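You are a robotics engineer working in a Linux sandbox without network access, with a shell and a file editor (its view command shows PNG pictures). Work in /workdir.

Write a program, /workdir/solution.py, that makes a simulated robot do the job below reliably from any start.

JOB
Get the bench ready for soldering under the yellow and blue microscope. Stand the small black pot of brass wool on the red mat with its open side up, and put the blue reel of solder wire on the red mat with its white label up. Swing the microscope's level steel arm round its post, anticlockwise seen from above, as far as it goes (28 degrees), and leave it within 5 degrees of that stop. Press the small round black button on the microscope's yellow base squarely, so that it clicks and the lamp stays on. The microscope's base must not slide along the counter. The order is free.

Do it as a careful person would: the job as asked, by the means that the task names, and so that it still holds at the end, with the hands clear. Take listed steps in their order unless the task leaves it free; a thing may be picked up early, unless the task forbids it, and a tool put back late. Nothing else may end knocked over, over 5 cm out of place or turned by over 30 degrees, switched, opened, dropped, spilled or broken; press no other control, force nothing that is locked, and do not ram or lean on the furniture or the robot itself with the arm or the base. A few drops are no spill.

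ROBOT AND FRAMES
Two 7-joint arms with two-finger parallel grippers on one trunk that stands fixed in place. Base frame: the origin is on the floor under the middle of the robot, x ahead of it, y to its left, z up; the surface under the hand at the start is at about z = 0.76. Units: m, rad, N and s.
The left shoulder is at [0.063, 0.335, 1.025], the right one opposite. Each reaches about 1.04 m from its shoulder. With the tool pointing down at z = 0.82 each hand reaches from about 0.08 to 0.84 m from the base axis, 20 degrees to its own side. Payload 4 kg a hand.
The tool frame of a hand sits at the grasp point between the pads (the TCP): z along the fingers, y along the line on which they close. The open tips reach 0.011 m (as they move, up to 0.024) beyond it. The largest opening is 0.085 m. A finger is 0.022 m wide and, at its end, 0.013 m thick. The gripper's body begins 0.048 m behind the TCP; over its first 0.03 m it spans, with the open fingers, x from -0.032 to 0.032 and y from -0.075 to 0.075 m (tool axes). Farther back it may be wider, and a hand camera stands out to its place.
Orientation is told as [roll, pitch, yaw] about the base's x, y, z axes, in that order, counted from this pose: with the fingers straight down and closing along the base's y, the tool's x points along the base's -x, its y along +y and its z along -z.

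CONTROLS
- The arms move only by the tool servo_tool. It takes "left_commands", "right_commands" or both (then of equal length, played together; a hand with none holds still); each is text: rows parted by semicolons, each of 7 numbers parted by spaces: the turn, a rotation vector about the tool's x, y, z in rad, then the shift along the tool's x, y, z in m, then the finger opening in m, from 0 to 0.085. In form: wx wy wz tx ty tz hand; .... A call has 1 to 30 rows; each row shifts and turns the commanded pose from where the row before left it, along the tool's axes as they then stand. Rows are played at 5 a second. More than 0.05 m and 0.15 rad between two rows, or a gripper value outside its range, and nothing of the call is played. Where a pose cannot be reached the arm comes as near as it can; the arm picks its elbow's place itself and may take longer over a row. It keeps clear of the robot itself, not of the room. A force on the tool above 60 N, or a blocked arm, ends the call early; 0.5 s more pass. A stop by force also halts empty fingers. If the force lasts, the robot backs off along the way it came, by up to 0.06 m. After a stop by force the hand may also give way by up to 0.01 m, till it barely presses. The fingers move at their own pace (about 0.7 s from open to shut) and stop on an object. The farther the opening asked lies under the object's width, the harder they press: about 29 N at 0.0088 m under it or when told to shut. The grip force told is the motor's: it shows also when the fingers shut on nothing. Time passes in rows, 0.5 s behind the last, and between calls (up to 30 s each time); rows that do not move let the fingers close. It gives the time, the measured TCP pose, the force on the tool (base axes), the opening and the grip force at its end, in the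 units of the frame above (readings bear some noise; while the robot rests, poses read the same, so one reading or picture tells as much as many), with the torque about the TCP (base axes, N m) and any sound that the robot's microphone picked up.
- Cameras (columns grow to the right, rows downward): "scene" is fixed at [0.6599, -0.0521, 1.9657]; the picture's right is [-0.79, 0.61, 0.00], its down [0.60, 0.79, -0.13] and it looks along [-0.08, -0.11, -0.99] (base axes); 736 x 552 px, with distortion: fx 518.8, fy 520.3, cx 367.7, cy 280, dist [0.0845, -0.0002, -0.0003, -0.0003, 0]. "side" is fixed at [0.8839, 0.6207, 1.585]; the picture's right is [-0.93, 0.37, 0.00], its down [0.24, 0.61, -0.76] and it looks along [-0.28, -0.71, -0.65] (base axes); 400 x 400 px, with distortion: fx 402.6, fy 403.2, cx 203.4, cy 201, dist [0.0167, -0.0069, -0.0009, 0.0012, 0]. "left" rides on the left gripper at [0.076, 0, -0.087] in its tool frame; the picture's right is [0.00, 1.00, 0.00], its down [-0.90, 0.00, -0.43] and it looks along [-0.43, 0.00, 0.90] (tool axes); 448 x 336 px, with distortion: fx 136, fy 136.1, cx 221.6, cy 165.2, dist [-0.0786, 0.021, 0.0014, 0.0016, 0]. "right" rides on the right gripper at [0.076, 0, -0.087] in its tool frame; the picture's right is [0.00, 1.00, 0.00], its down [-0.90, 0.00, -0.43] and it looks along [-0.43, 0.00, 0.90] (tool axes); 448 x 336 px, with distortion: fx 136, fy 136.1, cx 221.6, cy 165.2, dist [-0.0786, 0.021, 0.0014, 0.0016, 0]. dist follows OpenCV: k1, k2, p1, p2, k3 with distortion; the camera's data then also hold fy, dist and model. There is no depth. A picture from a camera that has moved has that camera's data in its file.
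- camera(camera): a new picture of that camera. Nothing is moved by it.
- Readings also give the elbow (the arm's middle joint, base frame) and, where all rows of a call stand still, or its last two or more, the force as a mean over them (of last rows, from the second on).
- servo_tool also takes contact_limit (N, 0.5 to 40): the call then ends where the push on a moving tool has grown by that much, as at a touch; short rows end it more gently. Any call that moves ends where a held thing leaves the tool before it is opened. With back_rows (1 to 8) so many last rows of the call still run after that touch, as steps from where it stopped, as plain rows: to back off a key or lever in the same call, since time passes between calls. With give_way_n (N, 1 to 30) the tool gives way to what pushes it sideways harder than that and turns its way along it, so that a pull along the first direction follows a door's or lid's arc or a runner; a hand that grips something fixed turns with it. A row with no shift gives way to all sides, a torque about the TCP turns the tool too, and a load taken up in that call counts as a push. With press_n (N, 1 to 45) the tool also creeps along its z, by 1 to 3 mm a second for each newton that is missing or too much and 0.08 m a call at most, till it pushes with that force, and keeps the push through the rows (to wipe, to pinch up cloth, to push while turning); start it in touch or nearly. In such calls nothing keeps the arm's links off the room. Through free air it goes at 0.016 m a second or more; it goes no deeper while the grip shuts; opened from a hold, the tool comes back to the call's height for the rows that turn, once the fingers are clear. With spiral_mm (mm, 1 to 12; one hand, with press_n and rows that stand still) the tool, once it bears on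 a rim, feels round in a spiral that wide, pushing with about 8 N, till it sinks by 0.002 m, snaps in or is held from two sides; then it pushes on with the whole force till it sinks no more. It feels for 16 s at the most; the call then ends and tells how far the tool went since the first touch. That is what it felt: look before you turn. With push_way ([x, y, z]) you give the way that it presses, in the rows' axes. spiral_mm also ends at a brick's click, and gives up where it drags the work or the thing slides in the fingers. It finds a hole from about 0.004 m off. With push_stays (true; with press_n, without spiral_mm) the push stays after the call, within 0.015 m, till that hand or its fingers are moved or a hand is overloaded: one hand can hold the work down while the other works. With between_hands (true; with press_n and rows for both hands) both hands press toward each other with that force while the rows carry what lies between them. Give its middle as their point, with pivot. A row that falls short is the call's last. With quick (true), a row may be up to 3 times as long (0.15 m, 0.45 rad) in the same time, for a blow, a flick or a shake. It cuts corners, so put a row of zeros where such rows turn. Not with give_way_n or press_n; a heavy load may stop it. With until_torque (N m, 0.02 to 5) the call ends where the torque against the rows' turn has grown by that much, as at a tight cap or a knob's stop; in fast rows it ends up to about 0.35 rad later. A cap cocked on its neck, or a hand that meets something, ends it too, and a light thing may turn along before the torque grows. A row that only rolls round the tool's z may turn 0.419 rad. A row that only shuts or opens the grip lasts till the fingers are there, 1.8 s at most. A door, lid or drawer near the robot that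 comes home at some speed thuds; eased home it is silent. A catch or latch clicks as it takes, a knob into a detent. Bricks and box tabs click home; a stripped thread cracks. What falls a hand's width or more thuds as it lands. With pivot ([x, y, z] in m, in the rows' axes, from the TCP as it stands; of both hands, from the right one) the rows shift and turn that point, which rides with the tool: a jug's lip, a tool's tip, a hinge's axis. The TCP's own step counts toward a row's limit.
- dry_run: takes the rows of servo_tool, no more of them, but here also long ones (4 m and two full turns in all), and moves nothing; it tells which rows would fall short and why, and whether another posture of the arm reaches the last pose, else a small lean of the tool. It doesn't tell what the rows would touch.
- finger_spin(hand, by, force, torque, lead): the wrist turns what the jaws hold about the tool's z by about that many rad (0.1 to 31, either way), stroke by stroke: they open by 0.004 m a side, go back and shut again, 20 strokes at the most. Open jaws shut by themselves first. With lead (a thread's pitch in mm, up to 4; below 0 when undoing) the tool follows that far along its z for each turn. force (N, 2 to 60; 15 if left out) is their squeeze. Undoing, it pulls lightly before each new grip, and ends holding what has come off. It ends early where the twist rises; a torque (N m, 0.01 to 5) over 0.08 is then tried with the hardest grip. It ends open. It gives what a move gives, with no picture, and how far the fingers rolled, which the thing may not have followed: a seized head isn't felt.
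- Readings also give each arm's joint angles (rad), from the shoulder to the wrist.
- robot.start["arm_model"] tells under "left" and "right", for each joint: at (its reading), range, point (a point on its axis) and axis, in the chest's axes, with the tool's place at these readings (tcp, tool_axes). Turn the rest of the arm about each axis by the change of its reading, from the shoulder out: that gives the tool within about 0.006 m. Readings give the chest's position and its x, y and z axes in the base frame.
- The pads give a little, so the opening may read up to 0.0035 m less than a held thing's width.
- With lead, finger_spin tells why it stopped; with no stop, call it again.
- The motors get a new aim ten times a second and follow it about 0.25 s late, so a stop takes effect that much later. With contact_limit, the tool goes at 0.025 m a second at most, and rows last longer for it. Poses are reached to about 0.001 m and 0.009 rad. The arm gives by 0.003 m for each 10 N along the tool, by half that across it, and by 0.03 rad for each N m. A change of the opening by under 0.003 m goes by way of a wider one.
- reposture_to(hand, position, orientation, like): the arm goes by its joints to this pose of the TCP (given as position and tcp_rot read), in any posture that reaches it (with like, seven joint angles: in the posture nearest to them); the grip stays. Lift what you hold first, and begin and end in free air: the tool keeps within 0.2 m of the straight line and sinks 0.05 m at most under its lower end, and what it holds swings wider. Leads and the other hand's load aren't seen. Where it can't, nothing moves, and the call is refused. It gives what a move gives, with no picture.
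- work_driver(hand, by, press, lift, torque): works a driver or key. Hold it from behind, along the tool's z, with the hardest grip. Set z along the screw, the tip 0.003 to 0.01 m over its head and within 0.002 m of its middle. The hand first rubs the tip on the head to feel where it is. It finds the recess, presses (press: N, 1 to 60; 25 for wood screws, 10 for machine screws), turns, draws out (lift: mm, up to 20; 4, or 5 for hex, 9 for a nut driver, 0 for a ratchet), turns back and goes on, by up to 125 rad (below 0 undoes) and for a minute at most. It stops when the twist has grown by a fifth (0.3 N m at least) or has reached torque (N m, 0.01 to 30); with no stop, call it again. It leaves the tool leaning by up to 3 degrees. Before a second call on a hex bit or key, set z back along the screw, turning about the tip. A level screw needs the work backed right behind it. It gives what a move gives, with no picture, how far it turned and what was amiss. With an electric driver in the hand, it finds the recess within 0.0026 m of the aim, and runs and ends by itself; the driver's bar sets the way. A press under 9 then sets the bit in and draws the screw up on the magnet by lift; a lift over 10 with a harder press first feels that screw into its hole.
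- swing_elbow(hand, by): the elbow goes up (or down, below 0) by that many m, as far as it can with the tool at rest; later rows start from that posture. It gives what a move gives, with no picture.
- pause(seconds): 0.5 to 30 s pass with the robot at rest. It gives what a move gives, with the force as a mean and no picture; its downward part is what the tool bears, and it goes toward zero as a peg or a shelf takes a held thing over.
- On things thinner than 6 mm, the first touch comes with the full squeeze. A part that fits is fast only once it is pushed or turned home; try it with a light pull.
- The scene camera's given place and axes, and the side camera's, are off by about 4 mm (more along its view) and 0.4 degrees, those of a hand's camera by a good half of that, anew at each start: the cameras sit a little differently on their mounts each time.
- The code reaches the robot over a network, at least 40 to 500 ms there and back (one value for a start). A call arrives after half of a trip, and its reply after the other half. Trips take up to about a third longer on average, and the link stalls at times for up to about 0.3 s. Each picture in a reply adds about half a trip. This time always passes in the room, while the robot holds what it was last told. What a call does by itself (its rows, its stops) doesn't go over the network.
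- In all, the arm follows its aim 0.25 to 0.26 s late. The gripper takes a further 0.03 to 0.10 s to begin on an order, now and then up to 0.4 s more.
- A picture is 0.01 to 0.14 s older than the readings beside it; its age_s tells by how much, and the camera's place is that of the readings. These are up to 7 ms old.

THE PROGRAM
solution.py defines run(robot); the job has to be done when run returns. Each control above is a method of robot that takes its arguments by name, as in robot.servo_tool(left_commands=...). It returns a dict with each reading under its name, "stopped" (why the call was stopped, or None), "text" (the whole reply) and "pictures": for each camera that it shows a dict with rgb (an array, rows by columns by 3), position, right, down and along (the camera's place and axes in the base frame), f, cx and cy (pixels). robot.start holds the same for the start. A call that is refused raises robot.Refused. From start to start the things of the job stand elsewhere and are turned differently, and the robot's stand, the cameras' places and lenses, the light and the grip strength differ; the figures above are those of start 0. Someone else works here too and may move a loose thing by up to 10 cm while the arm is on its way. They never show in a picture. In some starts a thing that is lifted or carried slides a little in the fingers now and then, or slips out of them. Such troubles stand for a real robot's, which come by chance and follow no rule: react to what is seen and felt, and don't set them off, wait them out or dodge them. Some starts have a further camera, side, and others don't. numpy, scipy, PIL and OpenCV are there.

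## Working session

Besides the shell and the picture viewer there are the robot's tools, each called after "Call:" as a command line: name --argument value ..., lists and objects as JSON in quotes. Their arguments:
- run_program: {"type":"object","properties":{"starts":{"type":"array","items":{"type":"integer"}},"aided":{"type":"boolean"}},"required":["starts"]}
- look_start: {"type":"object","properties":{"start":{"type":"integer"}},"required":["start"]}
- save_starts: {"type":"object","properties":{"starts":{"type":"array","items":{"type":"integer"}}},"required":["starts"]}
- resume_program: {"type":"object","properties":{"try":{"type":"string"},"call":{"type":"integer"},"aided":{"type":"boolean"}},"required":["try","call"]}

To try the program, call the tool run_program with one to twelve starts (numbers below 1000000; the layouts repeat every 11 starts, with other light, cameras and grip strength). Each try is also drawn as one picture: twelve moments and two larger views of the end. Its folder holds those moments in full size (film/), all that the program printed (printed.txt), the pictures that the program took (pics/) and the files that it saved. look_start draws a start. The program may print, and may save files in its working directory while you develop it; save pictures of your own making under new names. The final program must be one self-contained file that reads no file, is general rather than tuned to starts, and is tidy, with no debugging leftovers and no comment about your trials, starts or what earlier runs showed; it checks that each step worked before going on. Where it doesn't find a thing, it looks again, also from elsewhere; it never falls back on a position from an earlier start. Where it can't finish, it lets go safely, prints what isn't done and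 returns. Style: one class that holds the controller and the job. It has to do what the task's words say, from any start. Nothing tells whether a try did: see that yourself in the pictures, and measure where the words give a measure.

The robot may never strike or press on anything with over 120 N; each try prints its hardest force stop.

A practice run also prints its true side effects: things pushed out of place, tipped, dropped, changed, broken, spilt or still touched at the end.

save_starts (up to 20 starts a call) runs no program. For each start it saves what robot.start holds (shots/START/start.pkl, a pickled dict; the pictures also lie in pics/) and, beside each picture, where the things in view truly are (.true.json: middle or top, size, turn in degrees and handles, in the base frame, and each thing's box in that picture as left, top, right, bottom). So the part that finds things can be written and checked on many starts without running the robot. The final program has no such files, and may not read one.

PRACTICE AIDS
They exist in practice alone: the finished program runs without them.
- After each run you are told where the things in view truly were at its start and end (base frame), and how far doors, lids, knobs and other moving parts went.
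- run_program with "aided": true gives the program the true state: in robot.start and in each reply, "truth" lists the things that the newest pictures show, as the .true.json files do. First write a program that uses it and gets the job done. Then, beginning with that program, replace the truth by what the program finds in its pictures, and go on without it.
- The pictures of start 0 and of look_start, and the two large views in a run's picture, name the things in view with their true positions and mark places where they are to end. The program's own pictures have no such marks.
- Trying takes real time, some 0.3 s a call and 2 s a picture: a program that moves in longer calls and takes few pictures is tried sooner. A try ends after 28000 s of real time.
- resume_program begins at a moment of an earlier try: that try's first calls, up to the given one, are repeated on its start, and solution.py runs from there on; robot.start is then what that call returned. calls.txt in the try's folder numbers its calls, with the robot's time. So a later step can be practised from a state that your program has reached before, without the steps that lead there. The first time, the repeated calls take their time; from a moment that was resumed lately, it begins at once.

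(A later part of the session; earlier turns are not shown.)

Call:
run_program --starts '[33,26,27,28,29,30]'

```text
start 33: the program ran to its end; ended at 448 s after 222 calls; force stops 0; side effects: none; picture: runs/018_start33/film.png
truly, at the start (base frame, m): brass wool pot middle [0.432, -0.174, 0.774], turned 128.0 degrees; red silicone mat middle [0.887, 0.064, 0.764], turned 90.0 degrees; solder reel middle [0.261, -0.11, 0.771], turned 28.0 degrees; microscope arm middle [0.724, -0.173, 1.021], turned to 0.0 degrees (shut 0.0, open 28.0); microscope lamp key middle [0.59, -0.175, 0.783], slid to -0.0 (shut 0.0, open 0.002); microscope stand middle [0.65, -0.235, 0.93], turned 90.0 degrees; white parts tray middle [0.535, 0.09, 0.766], turned 90.0 degrees
truly, at the end (base frame, m): brass wool pot middle [0.828, -0.019, 0.779], turned -172.0 degrees; red silicone mat middle [0.887, 0.064, 0.764], turned 90.0 degrees; solder reel middle [0.9, -0.027, 0.776], turned 168.0 degrees; microscope arm middle [0.674, -0.132, 1.021], turned to 23.7 degrees (shut 0.0, open 28.0); microscope lamp key middle [0.59, -0.175, 0.783], slid to -0.0 (shut 0.0, open 0.002); microscope stand middle [0.65, -0.235, 0.93], turned 90.0 degrees; stock bottle cap middle [0.52, -0.485, 0.894], turned 90.0 degrees
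truly, parts that move: microscope arm turns from 0 (shut) to 28 (open) degrees: 0 at the start, 0 to 28 on the way, 23.7 at the end; microscope lamp key slides from 0 (shut) to 2 (open) mm: -0 at the start, -0 to 1.2 on the way, -0 at the end; meter dial turns from 0 (shut) to 90 (open) degrees: 0 at the start, 0 to 0 on the way, 0 at the end; brass wool slides from 0 (shut) to 11 (open) mm: -0 at the start, -0 to -0 on the way, -0 at the end; focus knob turns from 0 (shut) to 300 (open) degrees: -0 at the start, -0 to -0 on the way, -0 at the end; holder's sprung jaw slides from 0 (shut) to 36 (open) mm: 2.7 at the start, 2.7 to 2.7 on the way, 2.7 at the end; microscope head slides from 0 (shut) to 40 (open) mm: -0 at the start, -0 to -0 on the way, -0 at the end; steel tweezers arm turns from 0 (shut) to 6 (open) degrees: 0 at the start, 0 to 0 on the way, 0 at the end
le 62.66981381812609 138.7
  arm angle 62.06400015072259 143.6
  arm angle 62.06561971853819 148.5
short [66.44725338 66.44916174 62.06561972  4.38354202]
    score pot of brass wool scene 0.62 [ 0.4335 -0.1729] 148.5
    score reel of solder scene 0.82 [ 0.2729 -0.1039] 148.5
    score reel of solder right 0.9 [ 0.2727 -0.1048] 168.8
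    label 28 0.702
  from above right [ 0.27268487 -0.1047843 ] shift [0. 0.] turn by 0
plans reel of solder right [ 0.2727 -0.1048] [0.2867 0.2444] [(4.26, 0.27, -0.1, -80), (4.52, 0.27, -0.1, -70), (4.63, 0.35, -0.28, -60)]
    score reel of solder right 0.86 [ 0.2719 -0.1052] 205.1
    label 29 0.676
  from above right [ 0.27186723 -0.10522209] shift [ 0.081 -0.179] turn by 55
  grip 0.0475 34.7
  rearranged None
  down True [0.3528, -0.2842, 0.7879] [-1.0, 0.4, 0.8]
    score reel of solder right 0.88 [ 0.3529 -0.2829] 234.9
    label 84 0.604
plans reel of solder right [ 0.3529 -0.2829] [0.2867 0.2444] [(3.04, 0.35, -0.28, -60), (3.17, 0.35, -0.28, -55), (3.73, 0.35, -0.28, -50)]
    score reel of solder right 0.9 [ 0.3499 -0.2829] 279.1
    label 84 0.585
  seen reel of solder [ 0.34986723 -0.28285033] [ 0.35286723 -0.28285033 -1.04719755]
    score reel of solder right 0.98 [ 0.3498 -0.2825] 285.2
    label 84 0.688
  grip 0.0476 34.6
  carried None 0.0472 [0.8793, -0.0277, 0.8035]
  down True [0.8792, -0.0281, 0.7882] [-0.1, 0.5, 1.8]
    score reel of solder right 0.76 [ 0.8873 -0.0251] 325.2
    label 168 0.466
  align [0.0001 0.0003 0.    ] 0.76 466 569
  left at [ 0.88727252 -0.02505765]
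  merit reel of solder 0.009 0.009
plans pot of brass wool right [ 0.4335 -0.1729] [0.2247 0.2484] [(1.14, 0.43, -0.17, -40), (1.16, 0.43, -0.17, -50), (1.22, 0.43, -0.17, -60)]
    score pot of brass wool right 0.75 [ 0.4287 -0.1724] 378.4
  seen pot of brass wool [ 0.42874071 -0.17243354] [ 0.43349363 -0.1728548  -0.69727368]
    score pot of brass wool right 0.87 [ 0.4285 -0.1727] 384.4
  grip 0.051 35.1
  carried None 0.051 [0.8165, -0.0234, 0.8054]
  down True [0.8171, -0.0232, 0.7911] [0.3, -0.2, 0.3]
    score pot of brass wool right 0.52 [ 0.8244 -0.0208] 417.2
  align [ 0.     -0.0004  0.    ] 0.86 243 331
  left at [ 0.8244065  -0.02076118]
  merit pot of brass wool 0.009 0.009
lamp still 0.99879074
arm still [62.07932464 62.06561972]
Done: switching the lamp on.
Done: swinging the microscope's arm.
Done: putting the reel of solder on the mat.
Done: putting the pot of brass wool on the mat.
Done: taking the hands clear.

start 26: the program ran to its end; ended at 495 s after 233 calls; force stops 0; side effects: none; picture: runs/018_start26/film.png
truly, at the start (base frame, m): brass wool pot middle [0.419, -0.213, 0.774], turned 132.0 degrees; red silicone mat middle [0.887, 0.164, 0.764], turned 90.0 degrees; solder reel middle [0.425, 0.029, 0.771], turned 30.0 degrees; microscope arm middle [0.723, -0.073, 1.021], turned to 0.0 degrees (shut 0.0, open 28.0); microscope lamp key middle [0.59, -0.075, 0.783], slid to -0.0 (shut 0.0, open 0.002); microscope stand middle [0.65, -0.135, 0.93], turned 90.0 degrees; stock bottle cap middle [0.52, -0.385, 0.894], turned 90.0 degrees; brass wool middle [0.419, -0.213, 0.779], slid to -0.0 (shut 0.0, open 0.011)
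truly, at the end (base frame, m): brass wool pot middle [0.829, 0.083, 0.779], turned -143.0 degrees; red silicone mat middle [0.887, 0.164, 0.764], turned 90.0 degrees; solder reel middle [0.899, 0.071, 0.776], turned 162.0 degrees; microscope arm middle [0.674, -0.032, 1.021], turned to 23.7 degrees (shut 0.0, open 28.0); microscope lamp key middle [0.59, -0.075, 0.783], slid to -0.0 (shut 0.0, open 0.002); microscope stand middle [0.65, -0.135, 0.93], turned 90.0 degrees; stock bottle cap middle [0.52, -0.385, 0.894], turned 90.0 degrees
truly, parts that move: microscope arm turns from 0 (shut) to 28 (open) degrees: 0 at the start, 0 to 28 on the way, 23.7 at the end; microscope lamp key slides from 0 (shut) to 2 (open) mm: -0 at the start, -0 to 1.2 on the way, -0 at the end; brass wool slides from 0 (shut) to 11 (open) mm: -0 at the start, -0 to -0 on the way, -0 at the end; meter dial turns from 0 (shut) to 90 (open) degrees: 0 at the start, 0 to 0 on the way, 0 at the end; focus knob turns from 0 (shut) to 300 (open) degrees: -0 at the start, -0 to -0 on the way, -0 at the end; microscope head slides from 0 (shut) to 40 (open) mm: -0 at the start, -0 to -0 on the way, -0 at the end; holder's sprung jaw slides from 0 (shut) to 36 (open) mm: 2.7 at the start, 2.7 to 2.7 on the way, 2.7 at the end; steel tweezers arm turns from 0 (shut) to 6 (open) degrees: 0 at the start, 0 to 0 on the way, 0 at the end
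rm angle 61.24306348681069 160.4
short [65.34652568 65.66913821 61.24306349  4.42607472]
    score pot of brass wool scene 0.81 [ 0.42   -0.2077] 160.4
    score reel of solder scene 0.85 [0.4375 0.0386] 160.4
    score reel of solder right 0.79 [0.4353 0.0366] 185.0
    label 30 0.663
  from above right [0.43526453 0.03663408] shift [0. 0.] turn by 0
plans reel of solder right [0.4353 0.0366] [0.2876 0.2427] [(3.24, 0.44, 0.04, -30), (3.42, 0.44, 0.04, -40), (3.6, 0.44, 0.04, -35)]
    score reel of solder right 0.83 [0.4363 0.0366] 226.6
    label 30 0.594
  from above right [0.43626453 0.03663408] shift [-0.113 -0.349] turn by 43
  grip 0.0478 43.1
  rearranged None
  down True [0.3236, -0.3127, 0.7891] [0.0, -0.3, 0.7]
    score reel of solder right 0.82 [ 0.3231 -0.3106] 260.0
    label 73 0.682
plans reel of solder right [ 0.3231 -0.3106] [0.2876 0.2427] [(2.12, 0.32, -0.31, -65), (2.24, 0.32, -0.31, -75), (2.59, 0.32, -0.31, -80)]
    score reel of solder right 0.88 [ 0.3244 -0.3136] 303.2
    label 73 0.587
  seen reel of solder [ 0.32440012 -0.31364777] [ 0.32313179 -0.31064777 -1.13446401]
    score reel of solder right 0.96 [ 0.324 -0.313] 309.5
    label 75 0.682
  grip 0.0472 42.5
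  carried None 0.0472 [0.8802, 0.0706, 0.8026]
  down True [0.8807, 0.0719, 0.7874] [0.9, -0.6, 1.7]
    score reel of solder right 0.72 [0.8883 0.0769] 350.3
    label 164 0.501
  align [-0.      0.0031  0.    ] 0.75 493 590
  left at [0.88826745 0.07694235]
    score pot of brass wool scene 0.87 [ 0.3941 -0.2524] 387.7
  merit reel of solder 0.009 0.009
plans pot of brass wool right [ 0.3941 -0.2524] [0.2256 0.2487] [(1.24, 0.39, -0.25, -55), (1.27, 0.39, -0.25, -65), (1.31, 0.39, -0.25, -50)]
    score pot of brass wool right 0.73 [ 0.3926 -0.2568] 420.3
  seen pot of brass wool [ 0.39258467 -0.25675272] [ 0.39410456 -0.25241183 -0.9599233 ]
    score pot of brass wool right 0.8 [ 0.3928 -0.2571] 427.5
  grip 0.0507 42.5
  carried None 0.0507 [0.819, 0.0778, 0.8049]
  down True [0.8194, 0.0781, 0.7907] [0.6, 0.5, 0.6]
    score pot of brass wool right 0.52 [0.8279 0.0829] 464.8
  align [-0.0004 -0.0015  0.    ] 0.8 280 372
  left at [0.82788186 0.08293179]
  merit pot of brass wool 0.00571511950137164 0.008446165846632044
lamp still 0.9990827
arm still [61.24531575 61.24306349]
Done: switching the lamp on.
Done: swinging the microscope's arm.
Done: putting the reel of solder on the mat.
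Done: putting the pot of brass wool on the mat.
Done: taking the hands clear.

start 27: the program ran to its end; ended at 461 s after 205 calls; force stops 0; side effects: none; picture: runs/018_start27/film.png
truly, at the start (base frame, m): brass wool pot middle [0.323, -0.471, 0.774], turned -2.0 degrees; red silicone mat middle [0.887, 0.014, 0.764], turned 90.0 degrees; solder reel middle [0.405, -0.145, 0.771], turned -167.0 degrees; microscope arm middle [0.724, -0.223, 1.021], turned to 0.0 degrees (shut 0.0, open 28.0); microscope lamp key middle [0.59, -0.225, 0.783], slid to -0.0 (shut 0.0, open 0.002); microscope stand middle [0.65, -0.285, 0.93], turned 90.0 degrees; stock bottle cap middle [0.52, -0.535, 0.894], turned 90.0 degrees; brass wool middle [0.323, -0.471, 0.779], slid to -0.0 (shut 0.0, open 0.011); white parts tray middle [0.535, 0.04, 0.766], turned 90.0 degrees; green scrap tray middle [0.535, 0.15, 0.766], turned 90.0 degrees
truly, at the end (base frame, m): brass wool pot middle [0.829, -0.071, 0.779], turned 116.0 degrees; red silicone mat middle [0.887, 0.014, 0.764], turned 90.0 degrees; solder reel middle [0.9, -0.082, 0.776], turned 161.0 degrees; microscope arm middle [0.674, -0.182, 1.021], turned to 23.7 degrees (shut 0.0, open 28.0); microscope lamp key middle [0.59, -0.225, 0.783], slid to -0.0 (shut 0.0, open 0.002); microscope stand middle [0.65, -0.285, 0.93], turned 90.0 degrees; stock bottle cap middle [0.52, -0.535, 0.894], turned 90.0 degrees; alcohol stock bottle middle [0.52, -0.535, 0.829], turned 90.0 degrees; screen warmer plug middle [0.53, 0.595, 0.801], turned 90.0 degrees
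truly, parts that move: microscope arm turns from 0 (shut) to 28 (open) degrees: 0 at the start, 0 to 28 on the way, 23.7 at the end; microscope lamp key slides from 0 (shut) to 2 (open) mm: -0 at the start, -0 to 1.2 on the way, -0 at the end; brass wool slides from 0 (shut) to 11 (open) mm: -0 at the start, -0 to -0 on the way, -0 at the end; meter dial turns from 0 (shut) to 90 (open) degrees: 0 at the start, 0 to 0 on the way, 0 at the end; focus knob turns from 0 (shut) to 300 (open) degrees: -0 at the start, -0 to -0 on the way, -0 at the end; microscope head slides from 0 (shut) to 40 (open) mm: -0 at the start, -0 to -0 on the way, -0 at the end; holder's sprung jaw slides from 0 (shut) to 36 (open) mm: 2.7 at the start, 2.7 to 2.7 on the way, 2.7 at the end; iron heat dial turns from 0 (shut) to 200 (open) degrees: 0 at the start, 0 to 0 on the way, 0 at the end
587796 141.2
  arm angle 62.993447313825996 146.4
short [67.21604186 67.21400717 62.99344731  4.22055986]
    score pot of brass wool scene 0.78 [ 0.3247 -0.4757] 146.4
    score reel of solder scene 0.85 [ 0.3913 -0.1527] 146.4
    score reel of solder right 0.81 [ 0.3933 -0.1466] 168.9
    label -166 0.608
  from above right [ 0.39333427 -0.14664043] shift [0. 0.] turn by 0
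plans reel of solder right [ 0.3933 -0.1466] [0.2884 0.2447] [(2.82, 0.39, -0.15, -55), (2.88, 0.39, -0.15, -60), (2.98, 0.39, -0.15, -45)]
    score reel of solder right 0.77 [ 0.3933 -0.1474] 201.7
    label -167 0.638
  from above right [ 0.39334515 -0.14736387] shift [0. 0.] turn by -106
  grip 0.0473 41.2
  rearranged None
  down True [0.3931, -0.1476, 0.7887] [0.5, -0.8, 0.9]
    score reel of solder right 0.77 [ 0.3908 -0.1484] 225.3
    label 87 0.603
plans reel of solder right [ 0.3908 -0.1484] [0.2884 0.2447] [(1.89, 0.39, -0.15, -55), (1.94, 0.39, -0.15, -60), (2.04, 0.39, -0.15, -65)]
    score reel of solder right 0.88 [ 0.3909 -0.1489] 269.6
    label 88 0.554
  seen reel of solder [ 0.39085627 -0.14892222] [ 0.39081645 -0.14841546 -0.95906528]
    score reel of solder right 0.96 [ 0.3912 -0.1489] 276.3
    label 89 0.636
  grip 0.0474 40.5
  carried None 0.0474 [0.8817, -0.08, 0.8028]
  down True [0.8825, -0.0795, 0.7889] [-0.1, 0.2, 0.3]
    score reel of solder right 0.65 [ 0.8892 -0.0783] 315.1
    label 163 0.355
  align [0.0039 0.004  0.    ] 0.74 417 512
  left at [ 0.88919528 -0.07830663]
  merit reel of solder 0.005000000000000001 0.009
plans pot of brass wool right [ 0.3247 -0.4757] [0.2284 0.2507] [(1.75, 0.32, -0.48, -105), (1.76, 0.32, -0.48, -115), (1.81, 0.32, -0.48, -120)]
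    score pot of brass wool right 0.72 [ 0.3202 -0.4707] 373.3
  seen pot of brass wool [ 0.32022041 -0.47073793] [ 0.32473349 -0.47573731 -1.8318352 ]
    score pot of brass wool right 0.82 [ 0.3202 -0.4707] 380.0
  grip 0.0501 40.6
  carried None 0.0501 [0.8207, -0.0721, 0.8053]
  down True [0.8215, -0.0729, 0.7906] [-0.2, 0.2, -0.1]
    score pot of brass wool right 0.5 [ 0.828  -0.0723] 422.2
  align [-0.     -0.0014  0.    ] 0.81 241 327
  left at [ 0.82796265 -0.07228949]
  merit pot of brass wool 0.008346632596023452 0.008346632596023452
lamp still 0.9925465
arm still [62.95521321 62.99344731]
Done: switching the lamp on.
Done: swinging the microscope's arm.
Done: putting the reel of solder on the mat.
Done: putting the pot of brass wool on the mat.
Done: taking the hands clear.

start 28: the program ran to its end; ended at 550 s after 267 calls; force stops 0; side effects: none; picture: runs/018_start28/film.png
truly, at the start (base frame, m): brass wool pot middle [0.278, -0.168, 0.774], turned 124.0 degrees; red silicone mat middle [0.887, 0.014, 0.764], turned 90.0 degrees; solder reel middle [0.337, -0.33, 0.771], turned -49.0 degrees; microscope arm middle [0.724, -0.223, 1.021], turned to 0.0 degrees (shut 0.0, open 28.0); microscope lamp key middle [0.59, -0.225, 0.783], slid to -0.0 (shut 0.0, open 0.002); microscope stand middle [0.65, -0.285, 0.93], turned 90.0 degrees; stock bottle cap middle [0.52, -0.535, 0.894], turned 90.0 degrees; alcohol stock bottle middle [0.52, -0.535, 0.829], turned 90.0 degrees; white parts tray middle [0.535, 0.04, 0.766], turned 90.0 degrees; glass wash dish middle [0.519, -0.44, 0.775], turned 90.0 degrees; green scrap tray middle [0.535, 0.15, 0.766], turned 90.0 degrees; holder's sprung jaw middle [0.635, 0.039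, 0.776], slid to 0.0027 (shut 0.0, open 0.036); navy donor board middle [0.635, 0.011, 0.769], turned 90.0 degrees; blue precision screwdriver middle [0.565, -0.075, 0.763], turned 178.0 degrees; board holder middle [0.635, 0.03, 0.769], turned 90.0 degrees; gold precision screwdriver middle [0.565, -0.097, 0.763], turned -180.0 degrees
truly, at the end (base frame, m): brass wool pot middle [0.828, -0.07, 0.779], turned 49.0 degrees; red silicone mat middle [0.887, 0.014, 0.764], turned 90.0 degrees; solder reel middle [0.897, -0.082, 0.776], turned 156.0 degrees; microscope arm middle [0.674, -0.182, 1.021], turned to 23.7 degrees (shut 0.0, open 28.0); microscope lamp key middle [0.59, -0.225, 0.783], slid to -0.0 (shut 0.0, open 0.002); microscope stand middle [0.65, -0.285, 0.93], turned 90.0 degrees; stock bottle cap middle [0.52, -0.535, 0.894], turned 90.0 degrees; alcohol stock bottle middle [0.52, -0.535, 0.829], turned 90.0 degrees; screen warmer plug middle [0.53, 0.595, 0.801], turned 90.0 degrees
truly, parts that move: microscope arm turns from 0 (shut) to 28 (open) degrees: 0 at the start, 0 to 28 on the way, 23.7 at the end; microscope lamp key slides from 0 (shut) to 2 (open) mm: -0 at the start, -0 to 1.2 on the way, -0 at the end; holder's sprung jaw slides from 0 (shut) to 36 (open) mm: 2.7 at the start, 2.7 to 2.7 on the way, 2.7 at the end; meter dial turns from 0 (shut) to 90 (open) degrees: 0 at the start, 0 to 0 on the way, 0 at the end; brass wool slides from 0 (shut) to 11 (open) mm: -0 at the start, -0 to -0 on the way, -0 at the end; focus knob turns from 0 (shut) to 300 (open) degrees: -0 at the start, -0 to -0 on the way, -0 at the end; microscope head slides from 0 (shut) to 40 (open) mm: -0 at the start, -0 to -0 on the way, -0 at the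 end; steel tweezers arm turns from 0 (shut) to 6 (open) degrees: 0 at the start, 0 to 0 on the way, 0 at the end
by -94
  grip 0.0473 30.6
  rearranged None
  down True [0.347, -0.3414, 0.789] [-0.7, -0.4, -0.2]
    score reel of solder right 0.89 [ 0.3474 -0.3395] 234.1
    label -142 0.286
plans reel of solder right [ 0.3474 -0.3395] [0.2844 0.2442] [(2.04, 0.35, -0.34, 75), (2.12, 0.35, -0.34, 80), (2.2, 0.35, -0.34, 85)]
    score reel of solder right 0.82 [ 0.3499 -0.3371] 281.7
    label -142 0.562
  seen reel of solder [ 0.3499065  -0.33707449] [ 0.34735901 -0.33953073  1.30899694]
    score reel of solder right 0.98 [ 0.3501 -0.3372] 288.1
    label -144 0.309
  grip 0.0476 30.6
  carried stopped in row 16 (right hand): the held thing left the tool; the commanded pose is now the measured one 0.0345 [0.4508, -0.2211, 0.8175]
    score reel of solder right 0.88 [ 0.4161 -0.273 ] 303.8
    label -147 0.479
  left at [ 0.41613607 -0.273     ]
plans reel of solder right [ 0.4161 -0.273 ] [0.2844 0.2442] [(1.86, 0.42, -0.27, 75), (2.06, 0.42, -0.27, 80), (2.4, 0.42, -0.27, 60)]
    score reel of solder right 0.87 [ 0.4161 -0.2734] 359.1
    label -147 0.499
  seen reel of solder [ 0.41613607 -0.27339558] [ 0.41613607 -0.273       1.30899694]
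    score reel of solder right 0.98 [ 0.4166 -0.2734] 365.7
    label -147 0.336
  grip 0.0473 31.0
  carried None 0.0473 [0.8785, -0.08, 0.8035]
  down True [0.8791, -0.0793, 0.7888] [0.1, 0.7, 0.8]
    score reel of solder right 0.62 [ 0.888  -0.0767] 402.6
    label 157 0.328
  align [0.0044 0.0016 0.    ] 0.73 491 554
  left at [ 0.88796177 -0.0766604 ]
  merit reel of solder 0.006999999999999999 0.009
plans pot of brass wool right [ 0.2791 -0.1664] [0.2264 0.2522] [(1.51, 0.28, -0.17, 110), (1.66, 0.28, -0.17, 105), (1.72, 0.28, -0.17, -70)]
    score pot of brass wool right 0.74 [ 0.2797 -0.1678] 471.2
  seen pot of brass wool [ 0.27974251 -0.16782757] [ 0.2790868  -0.16639004  1.91986218]
    score pot of brass wool right 0.82 [ 0.2794 -0.1675] 477.7
  grip 0.0514 30.7
  carried None 0.0497 [0.8216, -0.0724, 0.8051]
  down True [0.8234, -0.0728, 0.7938] [0.3, -0.9, 0.6]
    score pot of brass wool right 0.53 [ 0.8279 -0.0702] 514.4
  align [ 0.0001 -0.001   0.    ] 0.8 270 352
  left at [ 0.82787636 -0.07022423]
  merit pot of brass wool 0.007330550295114799 0.007330550295114799
lamp still 0.9650633
arm still [61.88520193 61.88461056]
Done: switching the lamp on.
Done: swinging the microscope's arm.
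Done: putting the reel of solder on the mat.
Done: putting the pot of brass wool on the mat.
Done: taking the hands clear.

start 29: the program ran to its end; ended at 533 s after 229 calls; force stops 0; side effects: none; picture: runs/018_start29/film.png
truly, at the start (base frame, m): brass wool pot middle [0.258, -0.169, 0.774], turned 109.0 degrees; red silicone mat middle [0.887, 0.164, 0.764], turned 90.0 degrees; solder reel middle [0.365, -0.144, 0.771], turned -60.0 degrees; microscope arm middle [0.723, -0.073, 1.021], turned to 0.0 degrees (shut 0.0, open 28.0); microscope lamp key middle [0.59, -0.075, 0.783], slid to -0.0 (shut 0.0, open 0.002); microscope stand middle [0.65, -0.135, 0.93], turned 90.0 degrees; stock bottle cap middle [0.52, -0.385, 0.894], turned 90.0 degrees; brass wool middle [0.258, -0.169, 0.779], slid to -0.0 (shut 0.0, open 0.011)
truly, at the end (base frame, m): brass wool pot middle [0.827, 0.077, 0.779], turned 10.0 degrees; red silicone mat middle [0.887, 0.164, 0.764], turned 90.0 degrees; solder reel middle [0.903, 0.073, 0.776], turned 168.0 degrees; microscope arm middle [0.674, -0.032, 1.021], turned to 23.7 degrees (shut 0.0, open 28.0); microscope lamp key middle [0.59, -0.075, 0.783], slid to -0.0 (shut 0.0, open 0.002); microscope stand middle [0.65, -0.135, 0.93], turned 90.0 degrees; stock bottle cap middle [0.52, -0.385, 0.894], turned 90.0 degrees
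truly, parts that move: microscope arm turns from 0 (shut) to 28 (open) degrees: 0 at the start, 0 to 28 on the way, 23.7 at the end; microscope lamp key slides from 0 (shut) to 2 (open) mm: -0 at the start, -0 to 1.2 on the way, -0 at the end; brass wool slides from 0 (shut) to 11 (open) mm: -0 at the start, -0 to -0 on the way, -0 at the end; meter dial turns from 0 (shut) to 90 (open) degrees: 0 at the start, 0 to 0 on the way, 0 at the end; focus knob turns from 0 (shut) to 300 (open) degrees: -0 at the start, -0 to -0 on the way, -0 at the end; microscope head slides from 0 (shut) to 40 (open) mm: -0 at the start, -0 to -0 on the way, -0 at the end; holder's sprung jaw slides from 0 (shut) to 36 (open) mm: 2.7 at the start, 2.7 to 2.7 on the way, 2.7 at the end; steel tweezers arm turns from 0 (shut) to 6 (open) degrees: 0 at the start, 0 to 0 on the way, 0 at the end
rm angle 60.84594401040039 171.0
  arm angle 60.497077474108984 176.7
  arm angle 60.49310130904128 182.4
short [66.55160919 65.20974271 60.49310131  4.7166414 ]
    score pot of brass wool scene 0.81 [ 0.2567 -0.1683] 182.4
    score reel of solder scene 0.88 [ 0.3707 -0.1548] 182.4
    score reel of solder right 0.86 [ 0.3696 -0.1554] 207.3
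    label -60 0.677
  from above right [ 0.36964874 -0.15539886] shift [0. 0.] turn by 0
plans reel of solder right [ 0.3696 -0.1554] [0.2877 0.2457] [(3.29, 0.37, -0.16, 95), (3.52, 0.42, -0.18, -60), (3.54, 0.37, -0.16, -75)]
    score reel of solder right 0.87 [ 0.3699 -0.1562] 244.4
    label -61 0.632
  from above right [ 0.36987223 -0.15616833] shift [0. 0.] turn by -62
  grip 0.0473 39.0
  rearranged None
  down True [0.3703, -0.1566, 0.7887] [0.2, -0.7, -0.4]
    score reel of solder right 0.87 [ 0.3689 -0.1563] 268.5
    label -121 0.658
plans reel of solder right [ 0.3689 -0.1563] [0.2877 0.2457] [(2.29, 0.37, -0.16, 95), (2.64, 0.37, -0.16, 100), (3.26, 0.37, -0.16, 105)]
    score reel of solder right 0.88 [ 0.3689 -0.1563] 316.6
    label -121 0.612
  seen reel of solder [ 0.36890078 -0.1562746 ] [ 0.36888401 -0.1562746   1.65806279]
    score reel of solder right 0.97 [ 0.3694 -0.1573] 324.2
    label -121 0.661
  grip 0.047 38.9
  carried None 0.047 [0.8832, 0.0718, 0.8034]
  down True [0.8834, 0.0711, 0.7891] [0.2, -0.8, -0.3]
    score reel of solder right 0.77 [0.8906 0.0762] 367.6
    label 169 0.493
  align [-0.0028 -0.0011  0.    ] 0.7 454 558
  left at [0.89056969 0.07624254]
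  merit reel of solder 0.009 0.009
plans pot of brass wool right [ 0.2567 -0.1683] [0.2217 0.2477] [(1.44, 0.26, -0.17, 120), (1.54, 0.26, -0.17, -80), (1.62, 0.26, -0.17, -85)]
    score pot of brass wool right 0.8 [ 0.2572 -0.1709] 443.2
  seen pot of brass wool [ 0.25719623 -0.17090389] [ 0.25670442 -0.16827782  2.09429759]
    score pot of brass wool right 0.87 [ 0.2577 -0.1714] 450.8
  grip 0.0511 39.5
  carried None 0.0511 [0.8178, 0.0742, 0.8047]
  down True [0.8186, 0.0743, 0.7906] [-0.2, 0.0, 0.4]
    score pot of brass wool right 0.52 [0.8249 0.0777] 493.3
  align [ 0.0012 -0.0016  0.    ] 0.83 209 303
  left at [0.82493571 0.07768692]
  merit pot of brass wool 0.009 0.009
lamp still 1.0007805
arm still [60.60682209 60.49310131]
Done: switching the lamp on.
Done: swinging the microscope's arm.
Done: putting the reel of solder on the mat.
Done: putting the pot of brass wool on the mat.
Done: taking the hands clear.

start 30: the program ran to its end; ended at 529 s after 237 calls; force stops 0; side effects: none; picture: runs/018_start30/film.png
truly, at the start (base frame, m): brass wool pot middle [0.378, -0.281, 0.774], turned -48.0 degrees; red silicone mat middle [0.887, 0.264, 0.764], turned 90.0 degrees; solder reel middle [0.323, 0.04, 0.771], turned -158.0 degrees; microscope arm middle [0.723, 0.027, 1.021], turned to 0.0 degrees (shut 0.0, open 28.0); microscope lamp key middle [0.59, 0.025, 0.783], slid to -0.0 (shut 0.0, open 0.002); microscope stand middle [0.65, -0.035, 0.93], turned 90.0 degrees; stock bottle cap middle [0.52, -0.285, 0.894], turned 90.0 degrees; alcohol stock bottle middle [0.52, -0.285, 0.829], turned 90.0 degrees; brass wool middle [0.378, -0.281, 0.779], slid to -0.0 (shut 0.0, open 0.011)
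truly, at the end (base frame, m): brass wool pot middle [0.827, 0.182, 0.779], turned 37.0 degrees; red silicone mat middle [0.887, 0.264, 0.764], turned 90.0 degrees; solder reel middle [0.904, 0.172, 0.776], turned 162.0 degrees; microscope arm middle [0.674, 0.068, 1.021], turned to 23.7 degrees (shut 0.0, open 28.0); microscope lamp key middle [0.59, 0.025, 0.783], slid to -0.0 (shut 0.0, open 0.002); microscope stand middle [0.65, -0.035, 0.93], turned 90.0 degrees
truly, parts that move: microscope arm turns from 0 (shut) to 28 (open) degrees: 0 at the start, 0 to 28 on the way, 23.7 at the end; microscope lamp key slides from 0 (shut) to 2 (open) mm: -0 at the start, -0 to 1.3 on the way, -0 at the end; brass wool slides from 0 (shut) to 11 (open) mm: -0 at the start, -0 to -0 on the way, -0 at the end; meter dial turns from 0 (shut) to 90 (open) degrees: 0 at the start, 0 to 0 on the way, 0 at the end; focus knob turns from 0 (shut) to 300 (open) degrees: -0 at the start, -0 to -0 on the way, -0 at the end; microscope head slides from 0 (shut) to 40 (open) mm: -0 at the start, -0 to -0 on the way, -0 at the end; holder's sprung jaw slides from 0 (shut) to 36 (open) mm: 2.7 at the start, 2.7 to 2.7 on the way, 2.7 at the end; steel tweezers arm turns from 0 (shut) to 6 (open) degrees: 0 at the start, 0 to 0 on the way, 0 at the end
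 29.29 3.15
  arm angle 62.17278048878782 168.0
  arm angle 61.95293295375235 173.4
  arm angle 61.95575950627166 178.7
short [66.34523032 66.54099976 61.95575951  4.58524026]
    score pot of brass wool scene 0.69 [ 0.3818 -0.2805] 178.7
    score reel of solder scene 0.82 [0.3151 0.0352] 178.7
    score reel of solder right 0.81 [0.3106 0.0367] 204.5
    label -158 0.663
  from above right [0.31062618 0.03671505] shift [0. 0.] turn by 0
plans reel of solder right [0.3106 0.0367] [0.2886 0.2469] [(3.62, 0.4, -0.1, -50), (3.71, 0.4, -0.1, -45), (3.79, 0.32, -0.16, -65)]
    score reel of solder right 0.89 [0.3121 0.0357] 245.3
    label -156 0.718
  from above right [0.31210231 0.03571505] shift [ 0.087 -0.141] turn by -109
  grip 0.0478 31.9
  rearranged None
  down True [0.399, -0.1058, 0.7887] [0.5, -0.4, 0.2]
    score reel of solder right 0.94 [ 0.3981 -0.1064] 280.3
    label 95 0.621
plans reel of solder right [ 0.3981 -0.1064] [0.2886 0.2469] [(1.99, 0.4, -0.11, -50), (2.2, 0.4, -0.11, -60), (2.34, 0.4, -0.11, -65)]
    score reel of solder right 0.86 [ 0.3996 -0.1071] 331.3
    label 93 0.587
  seen reel of solder [ 0.39961548 -0.10710129] [ 0.39810231 -0.10644506 -0.87179882]
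    score reel of solder right 0.96 [ 0.3986 -0.1061] 338.9
    label 93 0.666
  grip 0.0476 31.8
  carried None 0.0476 [0.8856, 0.1737, 0.803]
  down True [0.886, 0.1736, 0.7886] [1.3, 0.8, 0.9]
    score reel of solder right 0.74 [0.8944 0.177 ] 382.0
    label 164 0.538
  align [-0.0031  0.002   0.    ] 0.68 431 528
  left at [0.89439862 0.17695334]
  merit reel of solder 0.009 0.009
plans pot of brass wool right [ 0.3818 -0.2805] [0.2226 0.2509] [(1.45, 0.38, -0.28, -60), (1.46, 0.38, -0.28, -65), (1.53, 0.38, -0.28, -55)]
    score pot of brass wool right 0.77 [ 0.377  -0.2812] 444.3
  seen pot of brass wool [ 0.37696815 -0.28116587] [ 0.38177405 -0.28046967 -1.04710004]
    score pot of brass wool right 0.91 [ 0.377  -0.2809] 451.1
  grip 0.0509 32.2
  carried None 0.0509 [0.8195, 0.1779, 0.8049]
  down True [0.8193, 0.1778, 0.7907] [1.2, -0.6, 0.7]
    score pot of brass wool right 0.56 [0.8269 0.1813] 493.6
  align [ 0.0004 -0.0021  0.    ] 0.83 220 328
  left at [0.82687624 0.18133772]
  merit pot of brass wool 0.009 0.009
lamp still 0.97637326
arm still [61.93770531 61.95575951]
Done: switching the lamp on.
Done: swinging the microscope's arm.
Done: putting the reel of solder on the mat.
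Done: putting the pot of brass wool on the mat.
Done: taking the hands clear.
```

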